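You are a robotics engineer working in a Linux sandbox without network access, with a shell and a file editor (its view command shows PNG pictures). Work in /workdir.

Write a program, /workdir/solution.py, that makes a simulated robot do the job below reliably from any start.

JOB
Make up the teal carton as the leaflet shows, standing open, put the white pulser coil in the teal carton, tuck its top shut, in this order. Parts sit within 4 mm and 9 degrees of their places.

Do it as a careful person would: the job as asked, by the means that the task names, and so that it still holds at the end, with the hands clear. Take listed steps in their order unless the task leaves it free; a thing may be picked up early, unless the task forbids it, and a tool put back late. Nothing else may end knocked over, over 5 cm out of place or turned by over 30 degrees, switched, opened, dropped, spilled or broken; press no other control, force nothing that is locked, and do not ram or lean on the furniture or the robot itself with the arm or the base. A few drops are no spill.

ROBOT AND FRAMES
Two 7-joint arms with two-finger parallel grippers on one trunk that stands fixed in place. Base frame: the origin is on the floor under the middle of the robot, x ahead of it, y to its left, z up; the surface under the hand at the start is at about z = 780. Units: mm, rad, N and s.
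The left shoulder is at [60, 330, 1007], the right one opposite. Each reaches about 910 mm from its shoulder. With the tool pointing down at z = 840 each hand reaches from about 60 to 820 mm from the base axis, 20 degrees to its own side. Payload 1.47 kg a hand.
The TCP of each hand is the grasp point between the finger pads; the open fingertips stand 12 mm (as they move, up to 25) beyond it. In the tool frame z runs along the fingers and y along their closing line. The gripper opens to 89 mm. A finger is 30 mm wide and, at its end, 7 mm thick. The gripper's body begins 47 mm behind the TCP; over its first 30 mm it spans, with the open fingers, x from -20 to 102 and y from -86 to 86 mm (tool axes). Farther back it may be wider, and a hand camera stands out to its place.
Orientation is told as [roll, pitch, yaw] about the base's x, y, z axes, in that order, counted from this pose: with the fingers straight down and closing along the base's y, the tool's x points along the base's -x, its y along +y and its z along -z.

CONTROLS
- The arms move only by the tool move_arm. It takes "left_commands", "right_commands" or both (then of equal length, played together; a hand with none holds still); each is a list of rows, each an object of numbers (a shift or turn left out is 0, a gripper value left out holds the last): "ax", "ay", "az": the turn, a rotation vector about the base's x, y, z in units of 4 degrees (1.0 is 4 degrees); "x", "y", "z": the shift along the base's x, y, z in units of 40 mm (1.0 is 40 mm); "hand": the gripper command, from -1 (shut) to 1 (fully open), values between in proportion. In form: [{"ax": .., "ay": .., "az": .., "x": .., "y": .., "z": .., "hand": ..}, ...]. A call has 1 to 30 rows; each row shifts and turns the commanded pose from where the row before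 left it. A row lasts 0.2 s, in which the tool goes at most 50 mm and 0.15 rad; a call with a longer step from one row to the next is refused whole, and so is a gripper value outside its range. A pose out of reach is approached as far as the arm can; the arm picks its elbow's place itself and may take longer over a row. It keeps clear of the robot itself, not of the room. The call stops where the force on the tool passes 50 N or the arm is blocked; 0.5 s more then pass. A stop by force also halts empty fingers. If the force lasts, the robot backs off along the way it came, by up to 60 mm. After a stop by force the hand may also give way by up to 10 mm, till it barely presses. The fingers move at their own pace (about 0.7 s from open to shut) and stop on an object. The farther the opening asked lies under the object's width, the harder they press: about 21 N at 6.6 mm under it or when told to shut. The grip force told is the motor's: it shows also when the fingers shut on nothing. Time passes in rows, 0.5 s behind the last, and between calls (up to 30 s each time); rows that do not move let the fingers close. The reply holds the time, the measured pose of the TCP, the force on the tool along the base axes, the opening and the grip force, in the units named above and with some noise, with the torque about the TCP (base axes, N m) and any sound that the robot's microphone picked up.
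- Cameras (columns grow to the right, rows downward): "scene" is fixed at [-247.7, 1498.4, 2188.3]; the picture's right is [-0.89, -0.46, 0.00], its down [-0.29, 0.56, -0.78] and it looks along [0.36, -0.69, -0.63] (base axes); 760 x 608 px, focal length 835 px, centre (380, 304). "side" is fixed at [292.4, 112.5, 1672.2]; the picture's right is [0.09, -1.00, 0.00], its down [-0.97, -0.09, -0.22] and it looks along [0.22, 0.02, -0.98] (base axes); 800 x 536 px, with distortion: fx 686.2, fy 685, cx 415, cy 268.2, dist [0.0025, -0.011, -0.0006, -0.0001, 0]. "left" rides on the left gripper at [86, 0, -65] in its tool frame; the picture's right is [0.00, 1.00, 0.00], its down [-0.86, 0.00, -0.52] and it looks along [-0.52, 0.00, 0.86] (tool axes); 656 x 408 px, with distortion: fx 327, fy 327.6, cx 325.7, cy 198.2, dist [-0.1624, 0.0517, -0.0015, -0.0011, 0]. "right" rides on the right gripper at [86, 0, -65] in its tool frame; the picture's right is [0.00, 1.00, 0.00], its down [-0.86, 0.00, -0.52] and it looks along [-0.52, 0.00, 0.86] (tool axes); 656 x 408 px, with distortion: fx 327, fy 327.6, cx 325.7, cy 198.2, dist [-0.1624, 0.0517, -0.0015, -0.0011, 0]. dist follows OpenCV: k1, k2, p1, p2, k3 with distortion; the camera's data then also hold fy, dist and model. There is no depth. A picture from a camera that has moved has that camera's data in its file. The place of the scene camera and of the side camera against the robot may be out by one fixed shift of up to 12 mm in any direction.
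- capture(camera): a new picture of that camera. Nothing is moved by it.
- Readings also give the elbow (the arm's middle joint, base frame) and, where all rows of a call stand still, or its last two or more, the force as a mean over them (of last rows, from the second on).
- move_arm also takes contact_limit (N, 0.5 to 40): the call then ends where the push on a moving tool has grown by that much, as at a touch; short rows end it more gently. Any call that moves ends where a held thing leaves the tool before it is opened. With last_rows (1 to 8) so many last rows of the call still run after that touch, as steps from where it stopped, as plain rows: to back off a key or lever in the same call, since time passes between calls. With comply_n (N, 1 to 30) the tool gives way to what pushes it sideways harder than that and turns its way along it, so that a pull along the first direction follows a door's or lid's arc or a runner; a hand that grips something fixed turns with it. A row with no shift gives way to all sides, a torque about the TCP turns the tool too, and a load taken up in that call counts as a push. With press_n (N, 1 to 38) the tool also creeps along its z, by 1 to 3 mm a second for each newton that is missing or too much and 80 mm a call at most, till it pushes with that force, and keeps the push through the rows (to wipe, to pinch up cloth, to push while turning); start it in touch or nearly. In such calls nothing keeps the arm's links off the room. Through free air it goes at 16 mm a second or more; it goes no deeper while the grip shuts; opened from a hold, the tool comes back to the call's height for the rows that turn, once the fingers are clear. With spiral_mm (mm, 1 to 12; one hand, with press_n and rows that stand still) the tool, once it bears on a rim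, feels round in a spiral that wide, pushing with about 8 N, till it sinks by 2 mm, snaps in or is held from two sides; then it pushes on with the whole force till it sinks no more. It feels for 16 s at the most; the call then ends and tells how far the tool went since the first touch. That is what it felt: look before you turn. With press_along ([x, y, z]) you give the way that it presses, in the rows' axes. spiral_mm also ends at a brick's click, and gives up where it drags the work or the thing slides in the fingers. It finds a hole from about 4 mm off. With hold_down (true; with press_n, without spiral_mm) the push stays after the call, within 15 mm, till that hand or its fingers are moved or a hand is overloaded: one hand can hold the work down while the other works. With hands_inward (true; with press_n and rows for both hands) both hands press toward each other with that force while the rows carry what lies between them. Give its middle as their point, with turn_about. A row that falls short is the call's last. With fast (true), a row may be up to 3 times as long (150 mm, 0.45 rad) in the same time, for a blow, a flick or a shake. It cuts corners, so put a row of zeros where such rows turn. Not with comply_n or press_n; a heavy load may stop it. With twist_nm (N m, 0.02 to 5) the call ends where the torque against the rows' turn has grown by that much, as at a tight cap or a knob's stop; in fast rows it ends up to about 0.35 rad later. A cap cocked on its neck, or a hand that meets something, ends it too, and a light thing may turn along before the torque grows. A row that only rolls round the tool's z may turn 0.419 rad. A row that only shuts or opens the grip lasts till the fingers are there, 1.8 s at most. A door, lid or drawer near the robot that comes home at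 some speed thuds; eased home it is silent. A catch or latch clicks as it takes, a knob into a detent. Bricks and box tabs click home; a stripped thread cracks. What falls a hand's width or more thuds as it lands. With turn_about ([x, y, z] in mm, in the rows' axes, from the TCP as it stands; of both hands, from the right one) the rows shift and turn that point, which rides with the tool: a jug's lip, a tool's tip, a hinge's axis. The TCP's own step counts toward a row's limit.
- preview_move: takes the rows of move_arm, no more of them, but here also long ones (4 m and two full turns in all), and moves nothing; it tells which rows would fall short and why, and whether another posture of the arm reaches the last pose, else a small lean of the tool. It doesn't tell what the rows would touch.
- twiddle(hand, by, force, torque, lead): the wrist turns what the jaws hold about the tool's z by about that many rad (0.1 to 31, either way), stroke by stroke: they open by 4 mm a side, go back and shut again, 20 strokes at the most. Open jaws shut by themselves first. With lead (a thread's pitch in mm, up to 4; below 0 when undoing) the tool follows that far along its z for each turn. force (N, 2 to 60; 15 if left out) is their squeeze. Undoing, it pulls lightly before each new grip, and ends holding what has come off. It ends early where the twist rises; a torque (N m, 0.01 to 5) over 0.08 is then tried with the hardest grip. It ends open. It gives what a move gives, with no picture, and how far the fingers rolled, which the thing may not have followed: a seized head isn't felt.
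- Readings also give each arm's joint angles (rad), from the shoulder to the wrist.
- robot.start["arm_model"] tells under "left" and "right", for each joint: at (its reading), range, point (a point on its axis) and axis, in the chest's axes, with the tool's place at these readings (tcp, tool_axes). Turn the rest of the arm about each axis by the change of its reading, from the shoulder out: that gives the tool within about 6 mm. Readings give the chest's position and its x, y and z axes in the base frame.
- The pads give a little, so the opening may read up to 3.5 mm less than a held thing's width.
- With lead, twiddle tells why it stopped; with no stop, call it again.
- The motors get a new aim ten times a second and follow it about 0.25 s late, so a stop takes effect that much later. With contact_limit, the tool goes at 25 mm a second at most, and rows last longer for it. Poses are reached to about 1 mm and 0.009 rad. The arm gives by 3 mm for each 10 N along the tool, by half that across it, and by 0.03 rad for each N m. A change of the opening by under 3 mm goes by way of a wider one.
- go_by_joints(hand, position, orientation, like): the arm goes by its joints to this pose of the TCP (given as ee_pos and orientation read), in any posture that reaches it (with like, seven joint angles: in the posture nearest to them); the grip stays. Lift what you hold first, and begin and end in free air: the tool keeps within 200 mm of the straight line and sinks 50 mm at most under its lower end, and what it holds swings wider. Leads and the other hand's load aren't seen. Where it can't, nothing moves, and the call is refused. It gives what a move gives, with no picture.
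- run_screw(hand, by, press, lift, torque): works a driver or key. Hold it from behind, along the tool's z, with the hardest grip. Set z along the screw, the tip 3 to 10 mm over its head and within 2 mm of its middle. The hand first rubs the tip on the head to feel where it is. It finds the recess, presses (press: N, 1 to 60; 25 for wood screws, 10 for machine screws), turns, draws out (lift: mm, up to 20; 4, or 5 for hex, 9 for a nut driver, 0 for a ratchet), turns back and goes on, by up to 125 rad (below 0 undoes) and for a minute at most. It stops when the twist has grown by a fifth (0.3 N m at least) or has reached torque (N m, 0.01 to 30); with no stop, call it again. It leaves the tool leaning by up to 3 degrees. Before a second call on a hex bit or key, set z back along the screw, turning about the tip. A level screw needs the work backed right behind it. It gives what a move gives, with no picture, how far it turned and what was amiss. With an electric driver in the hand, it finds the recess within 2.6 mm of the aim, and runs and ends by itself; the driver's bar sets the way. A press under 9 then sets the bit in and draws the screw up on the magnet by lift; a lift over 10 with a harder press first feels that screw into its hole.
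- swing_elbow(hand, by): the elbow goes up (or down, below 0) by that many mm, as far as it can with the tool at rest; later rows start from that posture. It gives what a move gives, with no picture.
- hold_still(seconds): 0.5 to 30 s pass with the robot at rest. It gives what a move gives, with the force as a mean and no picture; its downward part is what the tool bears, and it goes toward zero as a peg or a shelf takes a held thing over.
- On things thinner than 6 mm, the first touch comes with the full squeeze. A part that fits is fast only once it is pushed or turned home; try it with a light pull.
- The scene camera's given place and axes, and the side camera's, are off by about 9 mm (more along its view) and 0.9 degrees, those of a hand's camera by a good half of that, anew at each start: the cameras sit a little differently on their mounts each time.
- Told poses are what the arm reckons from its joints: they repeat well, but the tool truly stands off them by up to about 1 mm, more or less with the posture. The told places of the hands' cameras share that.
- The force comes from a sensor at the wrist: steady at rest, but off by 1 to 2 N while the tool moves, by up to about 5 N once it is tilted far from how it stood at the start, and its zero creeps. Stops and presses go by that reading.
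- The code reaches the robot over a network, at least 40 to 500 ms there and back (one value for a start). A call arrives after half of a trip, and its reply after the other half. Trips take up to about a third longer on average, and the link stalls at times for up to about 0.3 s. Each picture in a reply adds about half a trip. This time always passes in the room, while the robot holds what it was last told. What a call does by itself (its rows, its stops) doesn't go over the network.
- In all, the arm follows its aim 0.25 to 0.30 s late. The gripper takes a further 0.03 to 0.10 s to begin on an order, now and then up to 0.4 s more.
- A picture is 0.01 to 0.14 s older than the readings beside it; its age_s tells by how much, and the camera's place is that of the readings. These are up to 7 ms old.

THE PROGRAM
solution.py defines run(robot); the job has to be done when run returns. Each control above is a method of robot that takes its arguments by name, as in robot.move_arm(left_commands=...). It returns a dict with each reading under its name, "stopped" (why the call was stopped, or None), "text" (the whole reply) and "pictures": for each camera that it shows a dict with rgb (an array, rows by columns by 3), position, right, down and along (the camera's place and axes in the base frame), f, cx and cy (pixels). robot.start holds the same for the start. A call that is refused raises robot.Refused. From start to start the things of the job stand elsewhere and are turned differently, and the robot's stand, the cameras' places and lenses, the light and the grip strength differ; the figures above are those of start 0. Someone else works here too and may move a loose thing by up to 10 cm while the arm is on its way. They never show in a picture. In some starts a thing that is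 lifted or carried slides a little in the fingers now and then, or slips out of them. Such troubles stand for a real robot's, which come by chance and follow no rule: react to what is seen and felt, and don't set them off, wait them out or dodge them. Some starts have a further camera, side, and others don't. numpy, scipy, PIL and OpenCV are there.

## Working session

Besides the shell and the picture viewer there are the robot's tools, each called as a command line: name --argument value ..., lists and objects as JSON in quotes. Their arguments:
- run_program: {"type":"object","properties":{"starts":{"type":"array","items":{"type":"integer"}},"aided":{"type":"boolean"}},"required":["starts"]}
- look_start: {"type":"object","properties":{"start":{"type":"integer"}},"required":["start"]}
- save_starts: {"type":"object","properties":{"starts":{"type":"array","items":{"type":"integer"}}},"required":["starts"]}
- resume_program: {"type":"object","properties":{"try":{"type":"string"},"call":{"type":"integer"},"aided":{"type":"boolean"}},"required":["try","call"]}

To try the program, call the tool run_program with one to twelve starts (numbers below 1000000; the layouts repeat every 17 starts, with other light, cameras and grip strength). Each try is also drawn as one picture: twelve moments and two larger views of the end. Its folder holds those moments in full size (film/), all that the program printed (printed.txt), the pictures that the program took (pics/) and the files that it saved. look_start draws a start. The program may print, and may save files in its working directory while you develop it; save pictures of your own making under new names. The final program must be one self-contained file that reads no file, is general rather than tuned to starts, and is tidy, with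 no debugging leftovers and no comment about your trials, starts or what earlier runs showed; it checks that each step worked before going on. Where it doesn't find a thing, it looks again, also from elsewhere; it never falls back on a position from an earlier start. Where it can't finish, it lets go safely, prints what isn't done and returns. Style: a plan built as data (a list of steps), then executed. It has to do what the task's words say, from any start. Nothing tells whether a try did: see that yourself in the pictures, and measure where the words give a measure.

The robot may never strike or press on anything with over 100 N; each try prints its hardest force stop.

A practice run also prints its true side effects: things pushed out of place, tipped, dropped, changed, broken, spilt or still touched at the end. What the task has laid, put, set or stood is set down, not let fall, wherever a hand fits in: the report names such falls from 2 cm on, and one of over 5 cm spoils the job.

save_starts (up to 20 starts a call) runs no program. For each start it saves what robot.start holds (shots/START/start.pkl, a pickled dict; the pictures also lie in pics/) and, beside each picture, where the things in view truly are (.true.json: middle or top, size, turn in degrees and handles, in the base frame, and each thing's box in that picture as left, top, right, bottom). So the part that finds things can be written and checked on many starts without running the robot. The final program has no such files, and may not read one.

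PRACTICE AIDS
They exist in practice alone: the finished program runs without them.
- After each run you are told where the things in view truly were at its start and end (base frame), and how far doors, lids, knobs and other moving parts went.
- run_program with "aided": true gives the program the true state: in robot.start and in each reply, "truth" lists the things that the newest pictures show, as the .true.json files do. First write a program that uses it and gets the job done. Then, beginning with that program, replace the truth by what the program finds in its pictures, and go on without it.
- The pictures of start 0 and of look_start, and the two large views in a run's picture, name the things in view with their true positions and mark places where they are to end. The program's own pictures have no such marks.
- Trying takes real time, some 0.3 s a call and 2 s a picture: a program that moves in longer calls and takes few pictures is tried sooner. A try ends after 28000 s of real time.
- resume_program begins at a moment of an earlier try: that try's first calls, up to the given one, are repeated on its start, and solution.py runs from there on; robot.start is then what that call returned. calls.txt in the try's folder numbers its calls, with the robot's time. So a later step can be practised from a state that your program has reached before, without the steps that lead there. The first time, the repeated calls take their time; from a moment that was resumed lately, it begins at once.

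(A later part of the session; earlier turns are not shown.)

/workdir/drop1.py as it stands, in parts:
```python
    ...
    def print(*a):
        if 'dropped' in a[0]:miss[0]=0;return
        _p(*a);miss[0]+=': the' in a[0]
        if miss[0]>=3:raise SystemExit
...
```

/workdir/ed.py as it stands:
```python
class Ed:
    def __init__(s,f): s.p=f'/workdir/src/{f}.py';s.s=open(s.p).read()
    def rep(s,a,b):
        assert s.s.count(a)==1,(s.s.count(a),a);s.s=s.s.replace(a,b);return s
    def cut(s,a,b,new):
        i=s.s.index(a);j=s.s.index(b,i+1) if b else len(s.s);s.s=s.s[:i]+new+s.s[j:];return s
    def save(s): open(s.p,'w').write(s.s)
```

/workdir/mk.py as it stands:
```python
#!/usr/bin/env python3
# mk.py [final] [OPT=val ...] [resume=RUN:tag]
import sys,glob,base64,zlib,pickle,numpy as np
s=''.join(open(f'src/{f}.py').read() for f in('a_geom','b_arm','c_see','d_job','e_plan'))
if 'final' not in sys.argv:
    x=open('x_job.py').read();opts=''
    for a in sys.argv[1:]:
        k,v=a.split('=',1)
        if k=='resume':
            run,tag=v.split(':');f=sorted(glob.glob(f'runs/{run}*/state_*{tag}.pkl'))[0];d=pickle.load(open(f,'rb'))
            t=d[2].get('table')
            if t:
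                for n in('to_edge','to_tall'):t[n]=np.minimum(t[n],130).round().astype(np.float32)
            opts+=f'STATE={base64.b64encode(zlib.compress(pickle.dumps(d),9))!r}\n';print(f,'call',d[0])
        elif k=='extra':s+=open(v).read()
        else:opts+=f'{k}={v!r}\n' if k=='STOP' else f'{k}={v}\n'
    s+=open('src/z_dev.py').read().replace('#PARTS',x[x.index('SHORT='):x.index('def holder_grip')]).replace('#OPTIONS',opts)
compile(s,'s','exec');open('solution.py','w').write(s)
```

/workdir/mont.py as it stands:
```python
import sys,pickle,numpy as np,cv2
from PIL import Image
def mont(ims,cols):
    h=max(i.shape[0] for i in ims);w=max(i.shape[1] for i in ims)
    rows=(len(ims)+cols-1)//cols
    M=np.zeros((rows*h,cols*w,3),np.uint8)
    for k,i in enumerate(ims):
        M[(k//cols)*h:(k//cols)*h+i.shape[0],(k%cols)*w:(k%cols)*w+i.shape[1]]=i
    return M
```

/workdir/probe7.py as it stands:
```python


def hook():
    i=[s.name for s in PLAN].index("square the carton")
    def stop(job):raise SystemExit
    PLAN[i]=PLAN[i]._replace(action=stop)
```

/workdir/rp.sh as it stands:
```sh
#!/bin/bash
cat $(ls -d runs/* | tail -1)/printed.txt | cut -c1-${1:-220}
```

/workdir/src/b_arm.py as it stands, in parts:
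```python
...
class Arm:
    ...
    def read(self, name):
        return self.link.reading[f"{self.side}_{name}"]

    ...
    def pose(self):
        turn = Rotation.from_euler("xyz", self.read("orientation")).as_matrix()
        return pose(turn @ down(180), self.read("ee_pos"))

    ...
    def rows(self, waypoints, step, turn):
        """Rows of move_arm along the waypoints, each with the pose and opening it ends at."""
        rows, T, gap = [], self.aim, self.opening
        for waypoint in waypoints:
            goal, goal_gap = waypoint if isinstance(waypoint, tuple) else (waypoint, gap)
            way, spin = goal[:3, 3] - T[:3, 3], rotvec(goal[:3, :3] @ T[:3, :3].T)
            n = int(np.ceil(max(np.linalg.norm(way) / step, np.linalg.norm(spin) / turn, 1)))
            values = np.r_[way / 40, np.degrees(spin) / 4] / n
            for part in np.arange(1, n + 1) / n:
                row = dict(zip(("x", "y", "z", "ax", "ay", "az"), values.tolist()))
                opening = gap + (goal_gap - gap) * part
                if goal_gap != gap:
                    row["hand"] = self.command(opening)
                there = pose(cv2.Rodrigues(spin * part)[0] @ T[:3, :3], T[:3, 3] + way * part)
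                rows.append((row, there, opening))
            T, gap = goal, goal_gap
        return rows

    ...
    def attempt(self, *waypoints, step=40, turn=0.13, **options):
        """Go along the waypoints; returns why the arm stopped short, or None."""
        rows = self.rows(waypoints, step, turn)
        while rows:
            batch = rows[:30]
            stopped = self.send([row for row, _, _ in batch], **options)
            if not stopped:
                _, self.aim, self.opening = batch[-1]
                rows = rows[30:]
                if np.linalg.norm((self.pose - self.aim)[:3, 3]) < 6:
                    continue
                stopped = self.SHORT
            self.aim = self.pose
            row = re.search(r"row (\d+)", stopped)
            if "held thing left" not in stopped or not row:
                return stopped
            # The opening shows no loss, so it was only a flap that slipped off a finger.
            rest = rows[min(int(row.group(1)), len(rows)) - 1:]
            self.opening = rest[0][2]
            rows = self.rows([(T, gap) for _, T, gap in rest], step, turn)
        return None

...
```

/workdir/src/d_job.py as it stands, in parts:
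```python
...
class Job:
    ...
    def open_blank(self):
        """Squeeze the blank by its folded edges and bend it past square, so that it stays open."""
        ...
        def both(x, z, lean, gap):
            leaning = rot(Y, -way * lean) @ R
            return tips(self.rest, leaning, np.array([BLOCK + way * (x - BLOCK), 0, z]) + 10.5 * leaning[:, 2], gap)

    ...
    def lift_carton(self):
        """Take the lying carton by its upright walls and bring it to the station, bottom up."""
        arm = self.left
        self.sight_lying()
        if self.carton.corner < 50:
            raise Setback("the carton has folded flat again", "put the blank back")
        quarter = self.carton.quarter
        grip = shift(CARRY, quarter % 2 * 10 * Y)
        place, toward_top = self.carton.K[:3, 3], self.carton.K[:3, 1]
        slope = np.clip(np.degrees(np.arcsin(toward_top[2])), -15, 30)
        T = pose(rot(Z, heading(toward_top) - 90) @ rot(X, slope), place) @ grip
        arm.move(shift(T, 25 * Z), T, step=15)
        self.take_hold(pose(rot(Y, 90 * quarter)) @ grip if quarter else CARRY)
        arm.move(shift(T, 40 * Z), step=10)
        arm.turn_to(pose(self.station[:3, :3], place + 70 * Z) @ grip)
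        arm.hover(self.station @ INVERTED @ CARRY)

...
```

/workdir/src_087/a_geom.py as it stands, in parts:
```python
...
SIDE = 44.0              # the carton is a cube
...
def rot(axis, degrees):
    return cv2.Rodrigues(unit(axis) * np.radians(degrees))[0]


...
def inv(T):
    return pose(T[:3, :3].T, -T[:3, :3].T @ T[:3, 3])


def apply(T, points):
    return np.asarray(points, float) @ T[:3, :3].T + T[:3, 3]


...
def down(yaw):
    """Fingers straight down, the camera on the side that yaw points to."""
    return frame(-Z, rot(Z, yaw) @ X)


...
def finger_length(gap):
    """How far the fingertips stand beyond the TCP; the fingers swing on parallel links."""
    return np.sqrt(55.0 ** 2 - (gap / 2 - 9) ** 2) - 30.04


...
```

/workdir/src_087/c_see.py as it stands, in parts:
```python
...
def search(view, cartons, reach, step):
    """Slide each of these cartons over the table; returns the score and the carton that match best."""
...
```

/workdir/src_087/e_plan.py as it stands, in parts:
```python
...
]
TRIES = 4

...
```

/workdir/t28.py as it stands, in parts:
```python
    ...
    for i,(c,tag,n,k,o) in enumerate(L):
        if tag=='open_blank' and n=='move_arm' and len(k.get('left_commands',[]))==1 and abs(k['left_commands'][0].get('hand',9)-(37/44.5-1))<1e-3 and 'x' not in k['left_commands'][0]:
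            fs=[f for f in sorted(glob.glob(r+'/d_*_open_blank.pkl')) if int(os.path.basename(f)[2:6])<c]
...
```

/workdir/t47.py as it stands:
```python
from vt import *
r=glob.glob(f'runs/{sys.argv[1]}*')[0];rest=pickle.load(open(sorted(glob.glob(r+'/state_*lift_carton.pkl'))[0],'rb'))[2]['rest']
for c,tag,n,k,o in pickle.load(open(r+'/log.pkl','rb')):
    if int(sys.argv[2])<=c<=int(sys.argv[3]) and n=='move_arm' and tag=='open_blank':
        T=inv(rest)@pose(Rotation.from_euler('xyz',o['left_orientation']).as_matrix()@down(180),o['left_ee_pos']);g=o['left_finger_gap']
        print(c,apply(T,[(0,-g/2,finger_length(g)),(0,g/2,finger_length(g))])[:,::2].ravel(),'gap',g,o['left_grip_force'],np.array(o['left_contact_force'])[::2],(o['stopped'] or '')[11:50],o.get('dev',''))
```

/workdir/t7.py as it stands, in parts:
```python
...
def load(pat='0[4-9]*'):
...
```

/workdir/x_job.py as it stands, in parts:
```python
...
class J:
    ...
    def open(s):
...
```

```bash
cd /workdir && python3 - <<'E'
from ed import Ed
e=Ed('d_job')
e.cut('''            halves = np.linspace(blank.corner + 2, 130, 12) / 2''','''        if arm.gap > 80:''','''            for gap in np.linspace(min(2 * edge - 2, 84), 37, 10):
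                half = np.arccos(gap / 2 / SIDE)
                arm.attempt(both(37 - 18 * np.sin(half), 16.5 + 41 * np.sin(half), min(np.degrees(half), 22), gap),
                            turn=0.15)
''')
e.save()
E
sed -n '/def open_blank/,/def sight_lying/p' src/d_job.py; ./mk.py resume=087:0079_open_blank extra=probe7.py
```

```text
    def open_blank(self):
        """Squeeze the blank by its folded edges and bend it past square, so that it stays open."""
        arm, R, blank = self.left, down(90), self.carton
        near, far = apply(inv(level(blank.K)), blank.edges)
        slope, edge = heading((far - near)[::2]), np.linalg.norm(far - near) / 2
        fresh = blank.flat and near[2] > far[2] - 1    # it lies as it came, over the rest's rib
        way = 1 if fresh or slope > 0 else -1          # toward the robot or away from it
        D = level(blank.K) @ pose(rot(Y, -slope), (REST + HALF * np.sin(np.radians(blank.corner))) * Z)
        deep, steep = 13 if fresh else 8, 15 if blank.flat else 9
        side = -1 if fresh else way                    # the finger at the higher edge goes down first
        push = np.clip((4.5 if fresh else 2) - side * self.astray(), 1.5, 9)

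        def first_finger(out, z, lean):
            return tips(D, rot(Y, side * lean) @ R, (side * (edge + out), 0, z), OPEN, side)

        def both(x, z, lean, gap):
            leaning = rot(Y, -way * lean) @ R
            return tips(self.rest, leaning, np.array([BLOCK + way * (x - BLOCK), 0, z]) + 10.5 * leaning[:, 2], gap)

        arm.hover(first_finger(7, 70, steep), first_finger(5, 19, steep))
        for last in (False, True):
            seen, share = fit([arm.look()], blank, (1, 4, 4, 3, 1, 1, 3, 3))
            if share < 0.4 or np.linalg.norm((seen.K - blank.K)[:3, 3]) > 4:
                raise Setback("the flat carton has moved", "find the blank" if fresh else "find the carton")
            if not last:
                arm.move(first_finger(3.5, -deep, steep), step=5, contact_limit=3)
        gripping = first_finger(-push, -min(deep, 11), 0.5)
        arm.move(first_finger(-push, -deep, steep), first_finger(-push, -deep, deep / 2), gripping,
                 step=5, turn=0.03, contact_limit=6)
        if fresh:                      # the grip stalls till the hand rises
            arm.grip(37)
            rises = [shift(arm.aim, D[:3, :3] @ by) for by in ((0, 0, 3), (0, 0, 7), (8, 0, 36.7))]
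            arm.attempt(*rises, both(24, 58, 2, 37), step=45)
            arm.attempt(both(22, 57, 12, 37), both(18.8, 54.6, 22, 37), step=10)
        else:                          # its lowest corner stays on the rest's block
            for gap in np.linspace(min(2 * edge - 2, 84), 37, 10):
                half = np.arccos(gap / 2 / SIDE)
                arm.attempt(both(37 - 18 * np.sin(half), 16.5 + 41 * np.sin(half), min(np.degrees(half), 22), gap),
                            turn=0.15)
        if arm.gap > 80:
            arm.move(gripping[0], step=10, contact_limit=3)
            arm.grip(OPEN)
            arm.back_off(50, step=10)
            raise Setback("the flat carton does not open", "find the blank")
        self.link.wait(1)
        arm.move(both(19, 50, 22, 48), both(17, 46, 20, 58), both(14, 44, 12, 68), both(14, 44, 0, 76),
                 step=10, turn=0.05)
        self.link.wait(1)
        self.carton = lying(arm.aim[:3, 3], heading(self.rest[:3, 0]), 90)
        arm.hover(shift(arm.aim, 45 * Z))

    def sight_lying(self):
runs/087_start43/state_0079_open_blank.pkl call 79
```

resume_program --try "087_start43" --call 79 --aided true

```text
start 43: the program ran to its end; ended at 171 s after 29 calls; force stops 0; side effects: teal carton  side is still touched; teal carton  flap a is still touched; teal carton  side b is still touched; teal carton  flap b is still touched; picture: runs/091_start43/film.png
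truly, at the start (base frame, mm): white pulser coil middle [530.0, 56.0, 790.0], turned 94.0 degrees; teal carton top [571.0, 212.0, 819.0], turned 171.0 degrees; back box flap middle [565.0, -194.0, 915.0], turned to -18.0 degrees (shut 90.0, open -18.0); left box flap middle [456.0, -280.0, 912.0], turned to -18.0 degrees (shut 90.0, open -18.0); sealed carton middle [495.0, -233.0, 850.0], turned 0.0 degrees; sealed carton middle [542.0, -233.0, 850.0], turned 0.0 degrees; sealed carton middle [588.0, -233.0, 850.0], turned 0.0 degrees; sealed carton middle [495.0, -280.0, 850.0], turned 0.0 degrees; sealed carton middle [542.0, -280.0, 850.0], turned 0.0 degrees; top tuck middle [542.0, 311.0, 802.0], turned to 0.0 degrees (shut 90.0, open 0.0); sealed carton middle [635.0, -233.0, 850.0], turned 0.0 degrees; top lid middle [538.0, 283.0, 802.0], turned to 0.0 degrees (shut 90.0, open 0.0); sealed carton middle [588.0, -280.0, 850.0], turned 0.0 degrees; carton panel middle [531.0, 239.0, 802.0], turned to 6.0 degrees (shut 0.0, open 90.0); sealed carton middle [495.0, -326.0, 850.0], turned 0.0 degrees; side panel middle [531.0, 239.0, 799.0], turned to 6.0 degrees (shut 0.0, open 90.0)
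truly, at the end (base frame, mm): teal carton middle [530.0, 6.0, 959.0], turned -157.0 degrees; white pulser coil middle [530.0, 56.0, 790.0], turned 94.0 degrees; teal carton top [521.0, 27.0, 980.0], turned -157.0 degrees; carton panel middle [512.0, 47.0, 960.0], turned to 90.1 degrees (shut 0.0, open 90.0); side panel middle [500.0, 18.0, 960.0], turned to 90.1 degrees (shut 0.0, open 90.0); carton panel middle [541.0, 36.0, 960.0], turned to 90.1 degrees (shut 0.0, open 90.0); top lid middle [512.0, 47.0, 915.0], turned to 3.2 degrees (shut 90.0, open 0.0); top far-side dust flap middle [538.0, 36.0, 928.0], turned to 15.5 degrees (shut 90.0, open 0.0); bottom label-side dust flap middle [500.0, 19.0, 992.0], turned to -0.0 degrees (shut 90.0, open 0.0); bottom far-side dust flap middle [542.0, 34.0, 992.0], turned to 0.0 degrees (shut 90.0, open 0.0); top tuck middle [513.0, 46.0, 888.0], turned to 0.2 degrees (shut 90.0, open 0.0); bottom lid middle [530.0, 5.0, 1004.0], turned to -1.1 degrees (shut 90.0, open 0.0); bottom tuck middle [530.0, 4.0, 1031.0], turned to -0.0 degrees (shut 90.0, open 0.0); left box flap middle [456.0, -280.0, 912.0], turned to -18.0 degrees (shut 90.0, open -18.0); carton leaflet middle [744.0, 62.0, 913.0], turned -92.0 degrees; back box flap middle [565.0, -194.0, 915.0], turned to -18.0 degrees (shut 90.0, open -18.0)
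truly, parts that move: back box flap turns from 90 (shut) to -18 (open) degrees: -18 at the start, -18 to -18 on the way, -18 at the end; left box flap turns from 90 (shut) to -18 (open) degrees: -18 at the start, -18 to -18 on the way, -18 at the end; top tuck turns from 90 (shut) to 0 (open) degrees: 0 at the start, 0 to 0.2 on the way, 0.2 at the end; top lid turns from 90 (shut) to 0 (open) degrees: 0 at the start, 0 to 3.2 on the way, 3.2 at the end; carton panel turns from 0 (shut) to 90 (open) degrees: 6 at the start, 6 to 6 on the way, 6 at the end; side panel turns from 0 (shut) to 90 (open) degrees: 6 at the start, 6 to 115.9 on the way, 90.1 at the end; carton panel turns from 0 (shut) to 90 (open) degrees: 33.3 at the start, 33.3 to 33.3 on the way, 33.3 at the end; carton panel turns from 0 (shut) to 90 (open) degrees: 33.3 at the start, 33.3 to 39.8 on the way, 39.8 at the end
99 lift_carton: refit 0.67 k3 S86 tilt0 [1,-1,0,0,1,-1]
calls 108 t 171
```

```bash
cd /workdir && python3 t47.py 091 83 140
```

```text
84 [-28.4  32.4  56.8   6.8] gap 88.9 0.1 [ 0.4 -0.3]  S34 [-24.  41.  56.  17.]
85 [-27.4  35.8  50.4   6.5] gap 83.1 2.2 [0.5 0.5]  S40 [-24.  44.  55.  17.]
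86 [-23.2  38.   46.2   9.8] gap 74.9 0.1 [ 0.  -0.5] row 1 (left hand): the held thing left  S64 [-16.  54.  50.  21.]
87 [-23.2  42.1  50.9  12. ] gap 80.0 0.0 [ 0.2 -0.7]  S53 [-19.  52.  52.  17.]
88 [-18.8  44.   48.3  16.7] gap 72.5 0.1 [ 0.1 -0.6]  S68 [-12.  59.  48.  19.]
89 [-14.9  45.6  47.7  20.3] gap 67.5 0.3 [ 0.2 -0.6]  S71 [-9. 59. 49. 17.]
90 [-11.8  47.4  46.1  24. ] gap 62.4 0.9 [ 0.3 -0.7]  S76 [-6. 61. 48. 16.]
91 [-8.  48.9 45.1 27.4] gap 57.3 0.1 [ 0.3 -0.5]  S82 [-2. 63. 46. 17.]
92 [-5.1 49.6 43.4 30. ] gap 52.3 0.4 [ 0.4 -0.6]  S90 [ 1. 63. 42. 17.]
93 [-1.7 50.1 42.4 32.2] gap 47.6 0.2 [ 0.2 -0.5]  S99 [ 4. 62. 38. 17.]
94 [ 1.  50.9 40.7 34.7] gap 42.9 23.1 [ 0.5 -1. ]  S112 [ 7. 62. 34. 20.]
95 [ 1.9 52.6 40.5 36.9] gap 41.7 14.4 [ 0.4 -0.7]  S116 [ 6. 59. 32. 21.]
97 [-6.7 33.8 69.3 33.6] gap 76.0 0.0 [ 0.2 -0.5]  S89 [-6. 61. 39. 17.]
99 [-6.2 78.3 69.8 78.1] gap 76.0 0.1 [ 0.  -0.7]  S86 [-6. 61. 41. 17.]
```

```bash
cd /workdir && python3 - <<'E'
from ed import Ed
e=Ed('d_job')
e.cut('''            for gap in np.linspace(min(2 * edge - 2, 84), 37, 10):''','''        if arm.gap > 80:''','''            path = []
            for gap in np.linspace(min(2 * edge - 1, 85), 37, 13):
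                half = np.degrees(np.arccos(gap / 2 / SIDE))
                lean = min(half, 22 if way > 0 else 34)
                x, _, z = rot(Y, -lean) @ Z * SIDE * np.sin(np.radians(half))
                path.append(both(38 + x, 15.5 + z, lean, gap))
            arm.attempt(*path, turn=0.15)
''')
e.save()
E
./mk.py resume=087:0079_open_blank extra=probe7.py
```

```text
runs/087_start43/state_0079_open_blank.pkl call 79
```

resume_program --try "087_start43" --call 79 --aided true

```text
start 43: the program ran to its end; ended at 161 s after 19 calls; force stops 0; side effects: teal carton  side is still touched; teal carton  flap a is still touched; teal carton  side b is still touched; teal carton  flap b is still touched; picture: runs/092_start43/film.png
truly, at the start (base frame, mm): white pulser coil middle [530.0, 56.0, 790.0], turned 94.0 degrees; teal carton top [571.0, 212.0, 819.0], turned 171.0 degrees; back box flap middle [565.0, -194.0, 915.0], turned to -18.0 degrees (shut 90.0, open -18.0); left box flap middle [456.0, -280.0, 912.0], turned to -18.0 degrees (shut 90.0, open -18.0); sealed carton middle [495.0, -233.0, 850.0], turned 0.0 degrees; sealed carton middle [542.0, -233.0, 850.0], turned 0.0 degrees; sealed carton middle [588.0, -233.0, 850.0], turned 0.0 degrees; sealed carton middle [495.0, -280.0, 850.0], turned 0.0 degrees; sealed carton middle [542.0, -280.0, 850.0], turned 0.0 degrees; top tuck middle [542.0, 311.0, 802.0], turned to 0.0 degrees (shut 90.0, open 0.0); sealed carton middle [635.0, -233.0, 850.0], turned 0.0 degrees; top lid middle [538.0, 283.0, 802.0], turned to 0.0 degrees (shut 90.0, open 0.0); sealed carton middle [588.0, -280.0, 850.0], turned 0.0 degrees; carton panel middle [531.0, 239.0, 802.0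], turned to 6.0 degrees (shut 0.0, open 90.0); sealed carton middle [495.0, -326.0, 850.0], turned 0.0 degrees; side panel middle [531.0, 239.0, 799.0], turned to 6.0 degrees (shut 0.0, open 90.0)
truly, at the end (base frame, mm): teal carton middle [530.0, 5.0, 960.0], turned -158.0 degrees; white pulser coil middle [530.0, 56.0, 790.0], turned 94.0 degrees; teal carton top [521.0, 26.0, 980.0], turned -158.0 degrees; carton panel middle [512.0, 46.0, 960.0], turned to 89.6 degrees (shut 0.0, open 90.0); side panel middle [500.0, 17.0, 960.0], turned to 89.6 degrees (shut 0.0, open 90.0); carton panel middle [542.0, 34.0, 960.0], turned to 89.6 degrees (shut 0.0, open 90.0); top lid middle [513.0, 46.0, 915.0], turned to 2.6 degrees (shut 90.0, open 0.0); bottom label-side dust flap middle [500.0, 18.0, 992.0], turned to -0.0 degrees (shut 90.0, open 0.0); bottom far-side dust flap middle [542.0, 33.0, 992.0], turned to 0.0 degrees (shut 90.0, open 0.0); top tuck middle [513.0, 44.0, 888.0], turned to 0.1 degrees (shut 90.0, open 0.0); bottom lid middle [530.0, 4.0, 1004.0], turned to -1.2 degrees (shut 90.0, open 0.0); bottom tuck middle [530.0, 4.0, 1032.0], turned to -0.0 degrees (shut 90.0, open 0.0); left box flap middle [456.0, -280.0, 912.0], turned to -18.0 degrees (shut 90.0, open -18.0); carton leaflet middle [744.0, 62.0, 913.0], turned -92.0 degrees; back box flap middle [565.0, -194.0, 915.0], turned to -18.0 degrees (shut 90.0, open -18.0); blank rest middle [555.0, 236.0, 789.0], turned -99.0 degrees
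truly, parts that move: back box flap turns from 90 (shut) to -18 (open) degrees: -18 at the start, -18 to -18 on the way, -18 at the end; left box flap turns from 90 (shut) to -18 (open) degrees: -18 at the start, -18 to -18 on the way, -18 at the end; top tuck turns from 90 (shut) to 0 (open) degrees: 0 at the start, 0 to 0.1 on the way, 0.1 at the end; top lid turns from 90 (shut) to 0 (open) degrees: 0 at the start, 0 to 2.6 on the way, 2.6 at the end; carton panel turns from 0 (shut) to 90 (open) degrees: 6 at the start, 6 to 6 on the way, 6 at the end; side panel turns from 0 (shut) to 90 (open) degrees: 6 at the start, 6 to 132.7 on the way, 89.6 at the end; carton panel turns from 0 (shut) to 90 (open) degrees: 33.3 at the start, 33.3 to 33.3 on the way, 33.3 at the end; carton panel turns from 0 (shut) to 90 (open) degrees: 33.3 at the start, 33.3 to 33.3 on the way, 33.3 at the end
89 lift_carton: refit 0.70 k3 S91 tilt-0 [0,0,0,0,1,0]
calls 98 t 161
```

```bash
cd /workdir && python3 t47.py 092 83 160
```

```text
84 [-28.4  32.4  56.8   6.8] gap 88.9 0.1 [ 0.4 -0.3]  S34 [-24.  41.  56.  17.]
85 [ 9.  48.8 39.  28.4] gap 36.3 0.1 [ 0.2 -0.8]  S133 [20. 63. 48. 42.]
87 [-5.7 32.8 70.  32.6] gap 75.7 0.0 [ 0.2 -0.7]  S91 [11. 61. 54. 17.]
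89 [-6.2 77.6 69.5 77.4] gap 75.7 0.1 [ 0.2 -0.4]  S91 [11. 61. 54. 17.]
```

```bash
cd /workdir && sed -i 's/^TRIES = 4/TRIES = 5/' src/e_plan.py && ./mk.py extra=probe7.py
```

```text
(no output)
```

run_program --starts '[51,14,43]' --aided true

```text
start 51: the program ran to its end; ended at 85 s after 50 calls; force stops 0; side effects: teal carton is still touched; teal carton  back is still touched; picture: runs/093_start51/film.png
truly, at the start (base frame, mm): white pulser coil middle [490.0, 47.0, 790.0], turned -53.0 degrees; teal carton top [603.0, 192.0, 819.0], turned -167.0 degrees; back box flap middle [565.0, -144.0, 915.0], turned to -18.0 degrees (shut 90.0, open -18.0); left box flap middle [456.0, -230.0, 912.0], turned to -18.0 degrees (shut 90.0, open -18.0); sealed carton middle [495.0, -183.0, 850.0], turned 0.0 degrees; top tuck middle [540.0, 272.0, 802.0], turned to 0.0 degrees (shut 90.0, open 0.0); sealed carton middle [542.0, -183.0, 850.0], turned 0.0 degrees; top lid middle [546.0, 245.0, 802.0], turned to 0.0 degrees (shut 90.0, open 0.0); sealed carton middle [588.0, -183.0, 850.0], turned 0.0 degrees; sealed carton middle [495.0, -230.0, 850.0], turned 0.0 degrees; carton panel middle [556.0, 202.0, 802.0], turned to 6.0 degrees (shut 0.0, open 90.0); sealed carton middle [542.0, -230.0, 850.0], turned 0.0 degrees; top far-side dust flap middle [590.0, 243.0, 800.0], turned to 0.0 degrees (shut 90.0, open 0.0); sealed carton middle [635.0, -183.0, 850.0], turned 0.0 degrees; bottom label-side dust flap middle [562.0, 170.0, 799.0], turned to -0.0 degrees (shut 90.0, open 0.0); sealed carton middle [588.0, -230.0, 850.0], turned 0.0 degrees
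truly, at the end (base frame, mm): teal carton middle [532.0, 50.0, 951.0], turned -76.0 degrees; white pulser coil middle [490.0, 47.0, 790.0], turned -53.0 degrees; carton panel middle [505.0, 66.0, 951.0], turned to 89.9 degrees (shut 0.0, open 90.0); top far-side dust flap middle [503.0, 65.0, 919.0], turned to 0.0 degrees (shut 90.0, open 0.0); carton panel middle [488.0, 39.0, 951.0], turned to 89.8 degrees (shut 0.0, open 90.0); bottom far-side dust flap middle [506.0, 67.0, 983.0], turned to 0.0 degrees (shut 90.0, open 0.0); top label-side dust flap middle [517.0, 22.0, 919.0], turned to -0.0 degrees (shut 90.0, open 0.0); top lid middle [488.0, 38.0, 907.0], turned to 0.1 degrees (shut 90.0, open 0.0); bottom label-side dust flap middle [515.0, 23.0, 984.0], turned to -0.0 degrees (shut 90.0, open 0.0); bottom lid middle [532.0, 51.0, 996.0], turned to 0.0 degrees (shut 90.0, open 0.0); top tuck middle [488.0, 38.0, 879.0], turned to 0.0 degrees (shut 90.0, open 0.0); bottom tuck middle [532.0, 51.0, 1023.0], turned to -0.0 degrees (shut 90.0, open 0.0); left box flap middle [456.0, -230.0, 912.0], turned to -18.0 degrees (shut 90.0, open -18.0); back box flap middle [565.0, -144.0, 915.0], turned to -18.0 degrees (shut 90.0, open -18.0); blank rest middle [581.0, 208.0, 789.0], turned -77.0 degrees; front box flap middle [565.0, -316.0, 915.0], turned to -18.0 degrees (shut 90.0, open -18.0)
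truly, parts that move: back box flap turns from 90 (shut) to -18 (open) degrees: -18 at the start, -18 to -18 on the way, -18 at the end; left box flap turns from 90 (shut) to -18 (open) degrees: -18 at the start, -18 to -18 on the way, -18 at the end; top tuck turns from 90 (shut) to 0 (open) degrees: 0 at the start, 0 to 0 on the way, 0 at the end; top lid turns from 90 (shut) to 0 (open) degrees: 0 at the start, 0 to 0.2 on the way, 0.1 at the end; carton panel turns from 0 (shut) to 90 (open) degrees: 6 at the start, 6 to 6 on the way, 6 at the end; top far-side dust flap turns from 90 (shut) to 0 (open) degrees: 0 at the start, 0 to 0 on the way, 0 at the end; bottom label-side dust flap turns from 90 (shut) to 0 (open) degrees: -0 at the start, -0 to -0 on the way, -0 at the end; right box flap turns from 90 (shut) to -18 (open) degrees: -18 at the start, -18 to -18 on the way, -18 at the end
1 survey: spot [473. 152.] 14 mount [ 1.8 -0.6 -5.5] coil err [ 0.7 -0.3]
41 lift_carton: refit 0.48 k0 S90 tilt0 [1,0,1,1,-2,0]
calls 50 t 85

start 14: the program ran to its end; ended at 88 s after 50 calls; force stops 0; side effects: teal carton is still touched; teal carton  back is still touched; picture: runs/093_start14/film.png
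truly, at the start (base frame, mm): white pulser coil middle [573.0, -77.0, 790.0], turned 130.0 degrees; teal carton top [600.0, 33.0, 819.0], turned -166.0 degrees; top tuck middle [536.0, 113.0, 802.0], turned to 0.0 degrees (shut 90.0, open 0.0); top lid middle [542.0, 86.0, 802.0], turned to 0.0 degrees (shut 90.0, open 0.0); top far-side dust flap middle [587.0, 84.0, 800.0], turned to 0.0 degrees (shut 90.0, open 0.0); carton panel middle [553.0, 43.0, 802.0], turned to 6.0 degrees (shut 0.0, open 90.0); side panel middle [553.0, 43.0, 799.0], turned to 6.0 degrees (shut 0.0, open 90.0); back box flap middle [565.0, -344.0, 915.0], turned to -18.0 degrees (shut 90.0, open -18.0); carton panel middle [596.0, 53.0, 800.0], turned to 6.0 degrees (shut 0.0, open 90.0); bottom label-side dust flap middle [559.0, 11.0, 799.0], turned to -0.0 degrees (shut 90.0, open 0.0); blank rest middle [577.0, 48.0, 789.0], turned -76.0 degrees; left box flap middle [456.0, -430.0, 912.0], turned to -18.0 degrees (shut 90.0, open -18.0); bottom far-side dust flap middle [604.0, 22.0, 799.0], turned to 0.0 degrees (shut 90.0, open 0.0); sealed carton middle [495.0, -383.0, 850.0], turned 0.0 degrees; bottom lid middle [606.0, 10.0, 796.0], turned to -0.0 degrees (shut 90.0, open 0.0); bottom tuck middle [613.0, -17.0, 796.0], turned to -0.0 degrees (shut 90.0, open 0.0)
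truly, at the end (base frame, mm): teal carton middle [542.0, -28.0, 951.0], turned -76.0 degrees; white pulser coil middle [573.0, -77.0, 790.0], turned 130.0 degrees; teal carton top [521.0, -33.0, 972.0], turned -76.0 degrees; carton panel middle [515.0, -12.0, 951.0], turned to 91.3 degrees (shut 0.0, open 90.0); carton panel middle [499.0, -38.0, 951.0], turned to 91.3 degrees (shut 0.0, open 90.0); top far-side dust flap middle [514.0, -12.0, 918.0], turned to 0.0 degrees (shut 90.0, open 0.0); bottom far-side dust flap middle [516.0, -11.0, 983.0], turned to 0.0 degrees (shut 90.0, open 0.0); side panel middle [526.0, -55.0, 951.0], turned to 91.3 degrees (shut 0.0, open 90.0); top label-side dust flap middle [527.0, -55.0, 919.0], turned to -0.0 degrees (shut 90.0, open 0.0); top lid middle [499.0, -39.0, 907.0], turned to 0.2 degrees (shut 90.0, open 0.0); bottom label-side dust flap middle [525.0, -55.0, 984.0], turned to -0.0 degrees (shut 90.0, open 0.0); bottom lid middle [542.0, -27.0, 996.0], turned to 0.0 degrees (shut 90.0, open 0.0); top tuck middle [499.0, -40.0, 879.0], turned to 0.0 degrees (shut 90.0, open 0.0); bottom tuck middle [542.0, -27.0, 1023.0], turned to -0.0 degrees (shut 90.0, open 0.0); blank rest middle [577.0, 48.0, 789.0], turned -76.0 degrees; left box flap middle [456.0, -430.0, 912.0], turned to -18.0 degrees (shut 90.0, open -18.0)
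truly, parts that move: top tuck turns from 90 (shut) to 0 (open) degrees: 0 at the start, 0 to 0 on the way, 0 at the end; top lid turns from 90 (shut) to 0 (open) degrees: 0 at the start, 0 to 0.2 on the way, 0.2 at the end; top far-side dust flap turns from 90 (shut) to 0 (open) degrees: 0 at the start, 0 to 0 on the way, 0 at the end; carton panel turns from 0 (shut) to 90 (open) degrees: 6 at the start, 6 to 6 on the way, 6 at the end; side panel turns from 0 (shut) to 90 (open) degrees: 6 at the start, 5.9 to 132.1 on the way, 91.3 at the end; back box flap turns from 90 (shut) to -18 (open) degrees: -18 at the start, -18 to -18 on the way, -18 at the end; carton panel turns from 0 (shut) to 90 (open) degrees: 6 at the start, 6 to 6 on the way, 6 at the end; bottom label-side dust flap turns from 90 (shut) to 0 (open) degrees: -0 at the start, -0 to -0 on the way, -0 at the end
1 survey: spot [485. -34.] 14 mount [-2.4  1.2  0.3] coil err [-1.3  0.3]
41 lift_carton: refit 0.49 k0 S105 tilt-0 [1,0,0,1,0,0]
calls 50 t 88

start 43: the program ran to its end; ended at 82 s after 50 calls; force stops 0; side effects: teal carton is still touched; teal carton  back is still touched; picture: runs/093_start43/film.png
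truly, at the start (base frame, mm): white pulser coil middle [530.0, 56.0, 790.0], turned 94.0 degrees; teal carton top [571.0, 212.0, 819.0], turned 171.0 degrees; back box flap middle [565.0, -194.0, 915.0], turned to -18.0 degrees (shut 90.0, open -18.0); left box flap middle [456.0, -280.0, 912.0], turned to -18.0 degrees (shut 90.0, open -18.0); sealed carton middle [495.0, -233.0, 850.0], turned 0.0 degrees; sealed carton middle [542.0, -233.0, 850.0], turned 0.0 degrees; sealed carton middle [588.0, -233.0, 850.0], turned 0.0 degrees; sealed carton middle [495.0, -280.0, 850.0], turned 0.0 degrees; sealed carton middle [542.0, -280.0, 850.0], turned 0.0 degrees; top tuck middle [542.0, 311.0, 802.0], turned to 0.0 degrees (shut 90.0, open 0.0); sealed carton middle [635.0, -233.0, 850.0], turned 0.0 degrees; top lid middle [538.0, 283.0, 802.0], turned to 0.0 degrees (shut 90.0, open 0.0); sealed carton middle [588.0, -280.0, 850.0], turned 0.0 degrees; carton panel middle [531.0, 239.0, 802.0], turned to 6.0 degrees (shut 0.0, open 90.0); sealed carton middle [495.0, -326.0, 850.0], turned 0.0 degrees; side panel middle [531.0, 239.0, 799.0], turned to 6.0 degrees (shut 0.0, open 90.0)
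truly, at the end (base frame, mm): teal carton middle [541.0, 37.0, 949.0], turned -67.0 degrees; white pulser coil middle [530.0, 56.0, 790.0], turned 94.0 degrees; teal carton top [520.0, 28.0, 970.0], turned -67.0 degrees; carton panel middle [512.0, 48.0, 949.0], turned to 87.0 degrees (shut 0.0, open 90.0); carton panel middle [501.0, 17.0, 949.0], turned to 86.9 degrees (shut 0.0, open 90.0); top far-side dust flap middle [512.0, 47.0, 916.0], turned to 0.0 degrees (shut 90.0, open 0.0); bottom far-side dust flap middle [513.0, 48.0, 981.0], turned to 0.0 degrees (shut 90.0, open 0.0); side panel middle [530.0, 6.0, 949.0], turned to 87.0 degrees (shut 0.0, open 90.0); top label-side dust flap middle [531.0, 7.0, 917.0], turned to -0.0 degrees (shut 90.0, open 0.0); top lid middle [501.0, 17.0, 904.0], turned to 0.4 degrees (shut 90.0, open 0.0); bottom label-side dust flap middle [528.0, 6.0, 982.0], turned to -0.0 degrees (shut 90.0, open 0.0); bottom lid middle [541.0, 37.0, 994.0], turned to -0.2 degrees (shut 90.0, open 0.0); top tuck middle [502.0, 17.0, 877.0], turned to 0.0 degrees (shut 90.0, open 0.0); bottom tuck middle [541.0, 37.0, 1021.0], turned to -0.0 degrees (shut 90.0, open 0.0); left box flap middle [456.0, -280.0, 912.0], turned to -18.0 degrees (shut 90.0, open -18.0); carton leaflet middle [744.0, 62.0, 913.0], turned -92.0 degrees
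truly, parts that move: back box flap turns from 90 (shut) to -18 (open) degrees: -18 at the start, -18 to -18 on the way, -18 at the end; left box flap turns from 90 (shut) to -18 (open) degrees: -18 at the start, -18 to -18 on the way, -18 at the end; top tuck turns from 90 (shut) to 0 (open) degrees: 0 at the start, 0 to 0 on the way, 0 at the end; top lid turns from 90 (shut) to 0 (open) degrees: 0 at the start, 0 to 0.4 on the way, 0.4 at the end; carton panel turns from 0 (shut) to 90 (open) degrees: 6 at the start, 6 to 6 on the way, 6 at the end; side panel turns from 0 (shut) to 90 (open) degrees: 6 at the start, 6 to 131.7 on the way, 87 at the end; right box flap turns from 90 (shut) to -18 (open) degrees: -18 at the start, -18 to -18 on the way, -18 at the end; front box flap turns from 90 (shut) to -18 (open) degrees: -18 at the start, -18 to -18 on the way, -18 at the end
1 survey: spot [473. 146.] 23 mount [-3.8 -1.6 -0.7] coil err [ 0.3 -0.3]
calls 50 t 82
```

```bash
cd /workdir && cat > t49.py <<'E'
from vt import *
for r in sorted(glob.glob('runs/0[6-9]*_start*'))+sorted(glob.glob('runs/[1-9]*_start*')):
    if r[5:8]<sys.argv[1]:continue
    try:L=pickle.load(open(r+'/log.pkl','rb'));rest=pickle.load(open(sorted(glob.glob(r+'/state_*open_blank.pkl'))[0],'rb'))[2]['rest']
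    except Exception as e:continue
    if L[0][0]>5:continue
    L=[l for l in L if l[1]=='open_blank' and l[2]=='move_arm'];i=[j for j,l in enumerate(L) if len(l[3]['left_commands'])==1 and list(l[3]['left_commands'][0])==['hand']]
    if not i:continue
    i=i[0];s=r[5:]
    for c,tag,n,k,o in L[i-1:i+3]:
        T=inv(rest)@pose(Rotation.from_euler('xyz',o['left_orientation']).as_matrix()@down(180),o['left_ee_pos']);g=o['left_finger_gap']
        s+=' |'+(str(apply(T,[(0,-g/2,finger_length(g)),(0,g/2,finger_length(g))])[:,::2].ravel().round().astype(int).tolist()).replace(' ','') if c<=L[i][0] else '')+f" g{g:.0f} F{o['left_grip_force']:.0f}"+(' st'+re.search(r'row (\d+)',o['stopped']).group(1) if o['stopped'] else '')
    p=open(r+'/printed.txt').read();print(s,'LOST' if 'folded flat' in p or 'does not open' in p else '')
E
python3 t49.py 060
```

```text
060_start0 |[-41,10,48,6] g89 F0 |[-40,10,47,7] g88 F21 | g37 F0 | g37 F0 st2 
060_start14 |[-40,9,49,5] g89 F0 |[-39,10,49,6] g88 F20 | g37 F0 st2 | g37 F0 
060_start2 |[-41,10,48,6] g89 F0 |[-40,11,48,8] g88 F27 | g37 F0 | g37 F0 st2 Traceback (most recent call last):
  File "/workdir/t49.py", line 7, in <module>
    L=[l for l in L if l[1]=='open_blank' and l[2]=='move_arm'];i=[j for j,l in enumerate(L) if len(l[3]['left_commands'])==1 and list(l[3]['left_commands'][0])==['hand']]
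                                                                                                    ~~~~^^^^^^^^^^^^^^^^^
KeyError: 'left_commands'
```

```bash
cd /workdir && sed -i "s/l\[2\]=='move_arm'\]/'left_commands' in l[3]]/; s/p=open(r+'\/printed.txt').read();print(s,'LOST' if 'folded flat' in p or 'does not open' in p else '')/p=open(r+'\/printed.txt').read();print(s,'LOST' if 'folded flat' in p or 'does not open' in p else '',[l[4].get('dev','') for l in L[i:i+2]] if 'dev' in L[i][4] else '')/" t49.py && python3 t49.py 060; ls -d runs/*start51; grep -n "" runs/0[67]*start51/calls.txt | sed -n 30,42p | cut -c1-200
```

```text
060_start0 |[-41,10,48,6] g89 F0 |[-40,10,47,7] g88 F21 | g37 F0 | g37 F0 st2  
060_start14 |[-40,9,49,5] g89 F0 |[-39,10,49,6] g88 F20 | g37 F0 st2 | g37 F0  
060_start2 |[-41,10,48,6] g89 F0 |[-40,11,48,8] g88 F27 | g37 F0 | g37 F0 st2  
062_start14 |[-40,10,48,6] g89 F0 |[-40,11,48,7] g88 F20 | g37 F0 st1 | g37 F0  
065_start18 |[-40,11,48,6] g89 F0 |[-39,12,48,7] g88 F28 | g36 F0 | g36 F0 st4  
065_start20 |[-40,11,48,6] g89 F0 |[-39,11,48,7] g88 F24 | g35 F0 | g37 F0 st3  
065_start21 |[-40,10,48,6] g89 F0 |[-39,12,48,8] g88 F28 | g45 F20 st2 | g45 F19  
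065_start22 |[-40,11,49,7] g89 F0 |[-39,13,48,9] g87 F27 | g36 F0 | g40 F0 st4  
065_start23 |[-40,10,48,5] g89 F0 |[-39,11,49,7] g88 F28 | g36 F1 | g36 F1 st1  
065_start24 |[-42,10,47,5] g89 F0 |[-41,12,47,7] g88 F28 | g44 F2 | g37 F0 st4  
065_start25 |[-40,11,49,7] g89 F0 |[-38,14,49,10] g87 F26 | g36 F0 | g36 F0 st4  
065_start26 |[-41,9,48,6] g89 F0 |[-39,11,49,8] g88 F28 | g36 F0 | g36 F0 st4  
067_start12 |[-40,10,48,6] g89 F0 |[-39,12,48,8] g88 F28 | g38 F0 | g41 F10 st3  
067_start20 |[-41,11,48,6] g89 F0 |[-39,12,48,8] g87 F23 | g39 F0 | g37 F0 st3  
067_start21 |[-41,10,48,6] g89 F0 |[-39,11,48,7] g88 F28 | g37 F0 | g37 F0 st3  
068_start12 |[-41,11,48,6] g89 F0 |[-40,13,48,9] g88 F27 | g36 F0 | g36 F0 st4  
068_start14 |[-40,10,48,6] g89 F0 |[-40,11,48,6] g89 F20 | g37 F0 st2 | g37 F0  
068_start20 |[-40,10,49,6] g89 F0 |[-39,12,49,8] g88 F24 | g36 F0 | g36 F0 st4  
068_start21 |[-40,10,49,6] g89 F0 |[-39,12,48,8] g87 F27 | g36 F0 | g37 F0 st2  
075_start27 |[-41,9,48,5] g89 F0 |[-39,12,48,8] g88 F28 | g36 F0 | g37 F0 st4  
075_start28 |[-39,11,49,6] g89 F0 |[-38,13,49,7] g88 F27 | g36 F0 | g36 F0 st4  
075_start29 |[-40,9,49,5] g89 F0 |[-40,11,48,7] g87 F27 | g35 F0 | g37 F0 st4 LOST 
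075_start30 |[-40,9,48,5] g89 F0 |[-39,11,49,7] g87 F28 | g37 F0 | g37 F0 st4  
075_start31 |[-41,11,48,7] g89 F0 |[-40,12,48,7] g88 F27 | g51 F1 | g37 F0 st4  
075_start32 |[-41,9,48,5] g89 F0 |[-40,9,48,6] g88 F21 | g36 F0 | g37 F0 st4  
075_start33 |[-39,10,49,5] g89 F0 |[-38,12,49,7] g88 F26 | g45 F2 | g37 F0 st4  
075_start35 |[-41,9,48,6] g89 F0 |[-40,10,48,7] g88 F21 | g53 F0 | g37 F0 st4  
075_start38 |[-41,9,48,6] g89 F0 |[-39,11,49,7] g88 F22 | g37 F0 | g37 F0 st4  
079_start40 |[-40,10,49,6] g89 F0 |[-38,12,50,7] g88 F28 | g35 F0 | g37 F0 st4  
079_start41 |[-41,10,48,6] g89 F0 |[-40,11,48,7] g88 F27 | g37 F0 | g37 F0 st4  
079_start42 |[-41,9,48,6] g89 F0 |[-39,12,48,9] g87 F27 | g36 F1 | g36 F0 st4  
079_start43 |[-41,9,48,5] g89 F0 |[-40,11,47,7] g88 F24 | g37 F0 st4 | g37 F0 LOST 
079_start46 |[-40,10,48,6] g89 F0 |[-39,11,48,7] g88 F26 | g51 F0 | g37 F0 st2  
079_start48 |[-40,10,48,6] g89 F0 |[-39,11,49,7] g88 F24 | g46 F0 | g37 F0 st4  
093_start14 |[-40,10,49,6] g89 F0 |[-40,11,48,7] g88 F20 | g37 F0 | g37 F0 st3  ['S8 [-39.  22.  49.  17.]', 'S132 [ 6. 58. 41. 59.]']
093_start43 |[-39,10,50,6] g89 F0 |[-38,11,49,7] g88 F24 | g37 F0 st4 | g37 F0  ['S9 [-38.  22.  50.  18.]', 'S132 [ 7. 57. 43. 57.]']
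093_start51 |[-40,9,48,6] g89 F0 |[-40,11,48,8] g88 F27 | g50 F2 | g37 F0 st3  ['S90 [-25.  15.  37.  20.]', 'S90 [-10.  61.  52.  60.]']
runs/081_start51
runs/093_start51grep: runs/0[67]*start51/calls.txt: No such file or directory
```

```bash
cd /workdir && cat runs/081_start51/printed.txt | head; sed -n 30,46p runs/081_start51/calls.txt | cut -c1-150;  sed -n 36,44p runs/093_start51/calls.txt | cut -c1-150; ./mk.py resume=093_start51:lift_carton extra=probe7.py
```

```text
lift the carton: the carton has folded flat again
open the blank: the left arm stopped: stopped in row 4 (left hand): the force on the tool changed by as much as was asked; the commanded pose now lies on the row's line, as far along as the tool got
open the blank: the left arm stopped: stopped in row 4 (left hand): the force on the tool changed by as much as was asked; the commanded pose now lies on the row's line, as far along as the tool got
open the blank: the left arm stopped: stopped in row 4 (left hand): the force on the tool changed by as much as was asked; the commanded pose now lies on the row's line, as far along as the tool got
open the blank: the flat carton has moved
Not done: open the blank, lift the carton, square the carton, crease the bottom tuck, fold the bottom dust flaps, tuck the bottom shut, turn the carton over, crease the top tuck, lay the top lid back, widen the opening, stand the carton, pick up the coil, put the coil in, steady the carton, fold the top dust flaps, tuck the top shut, let go
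30 49.8 s capture
31 52.1 s move_arm
32 52.4 s capture
33 55.5 s move_arm
34 56.7 s move_arm
35 58.4 s move_arm
36 59.5 s move_arm
37 61.0 s move_arm
38 62.7 s hold_still
39 66.0 s move_arm
40 67.7 s hold_still
41 68.9 s move_arm
42 70.4 s move_arm
43 70.6 s capture
44 72.5 s move_arm
45 72.7 s capture
46 74.4 s move_arm
36 61.1 s move_arm
37 62.4 s move_arm
38 64.1 s hold_still
39 67.4 s move_arm
40 69.0 s hold_still
41 70.2 s move_arm
42 72.0 s move_arm
43 72.2 s capture
44 73.9 s move_arm
runs/093_start51/state_0041_lift_carton.pkl call 41
```

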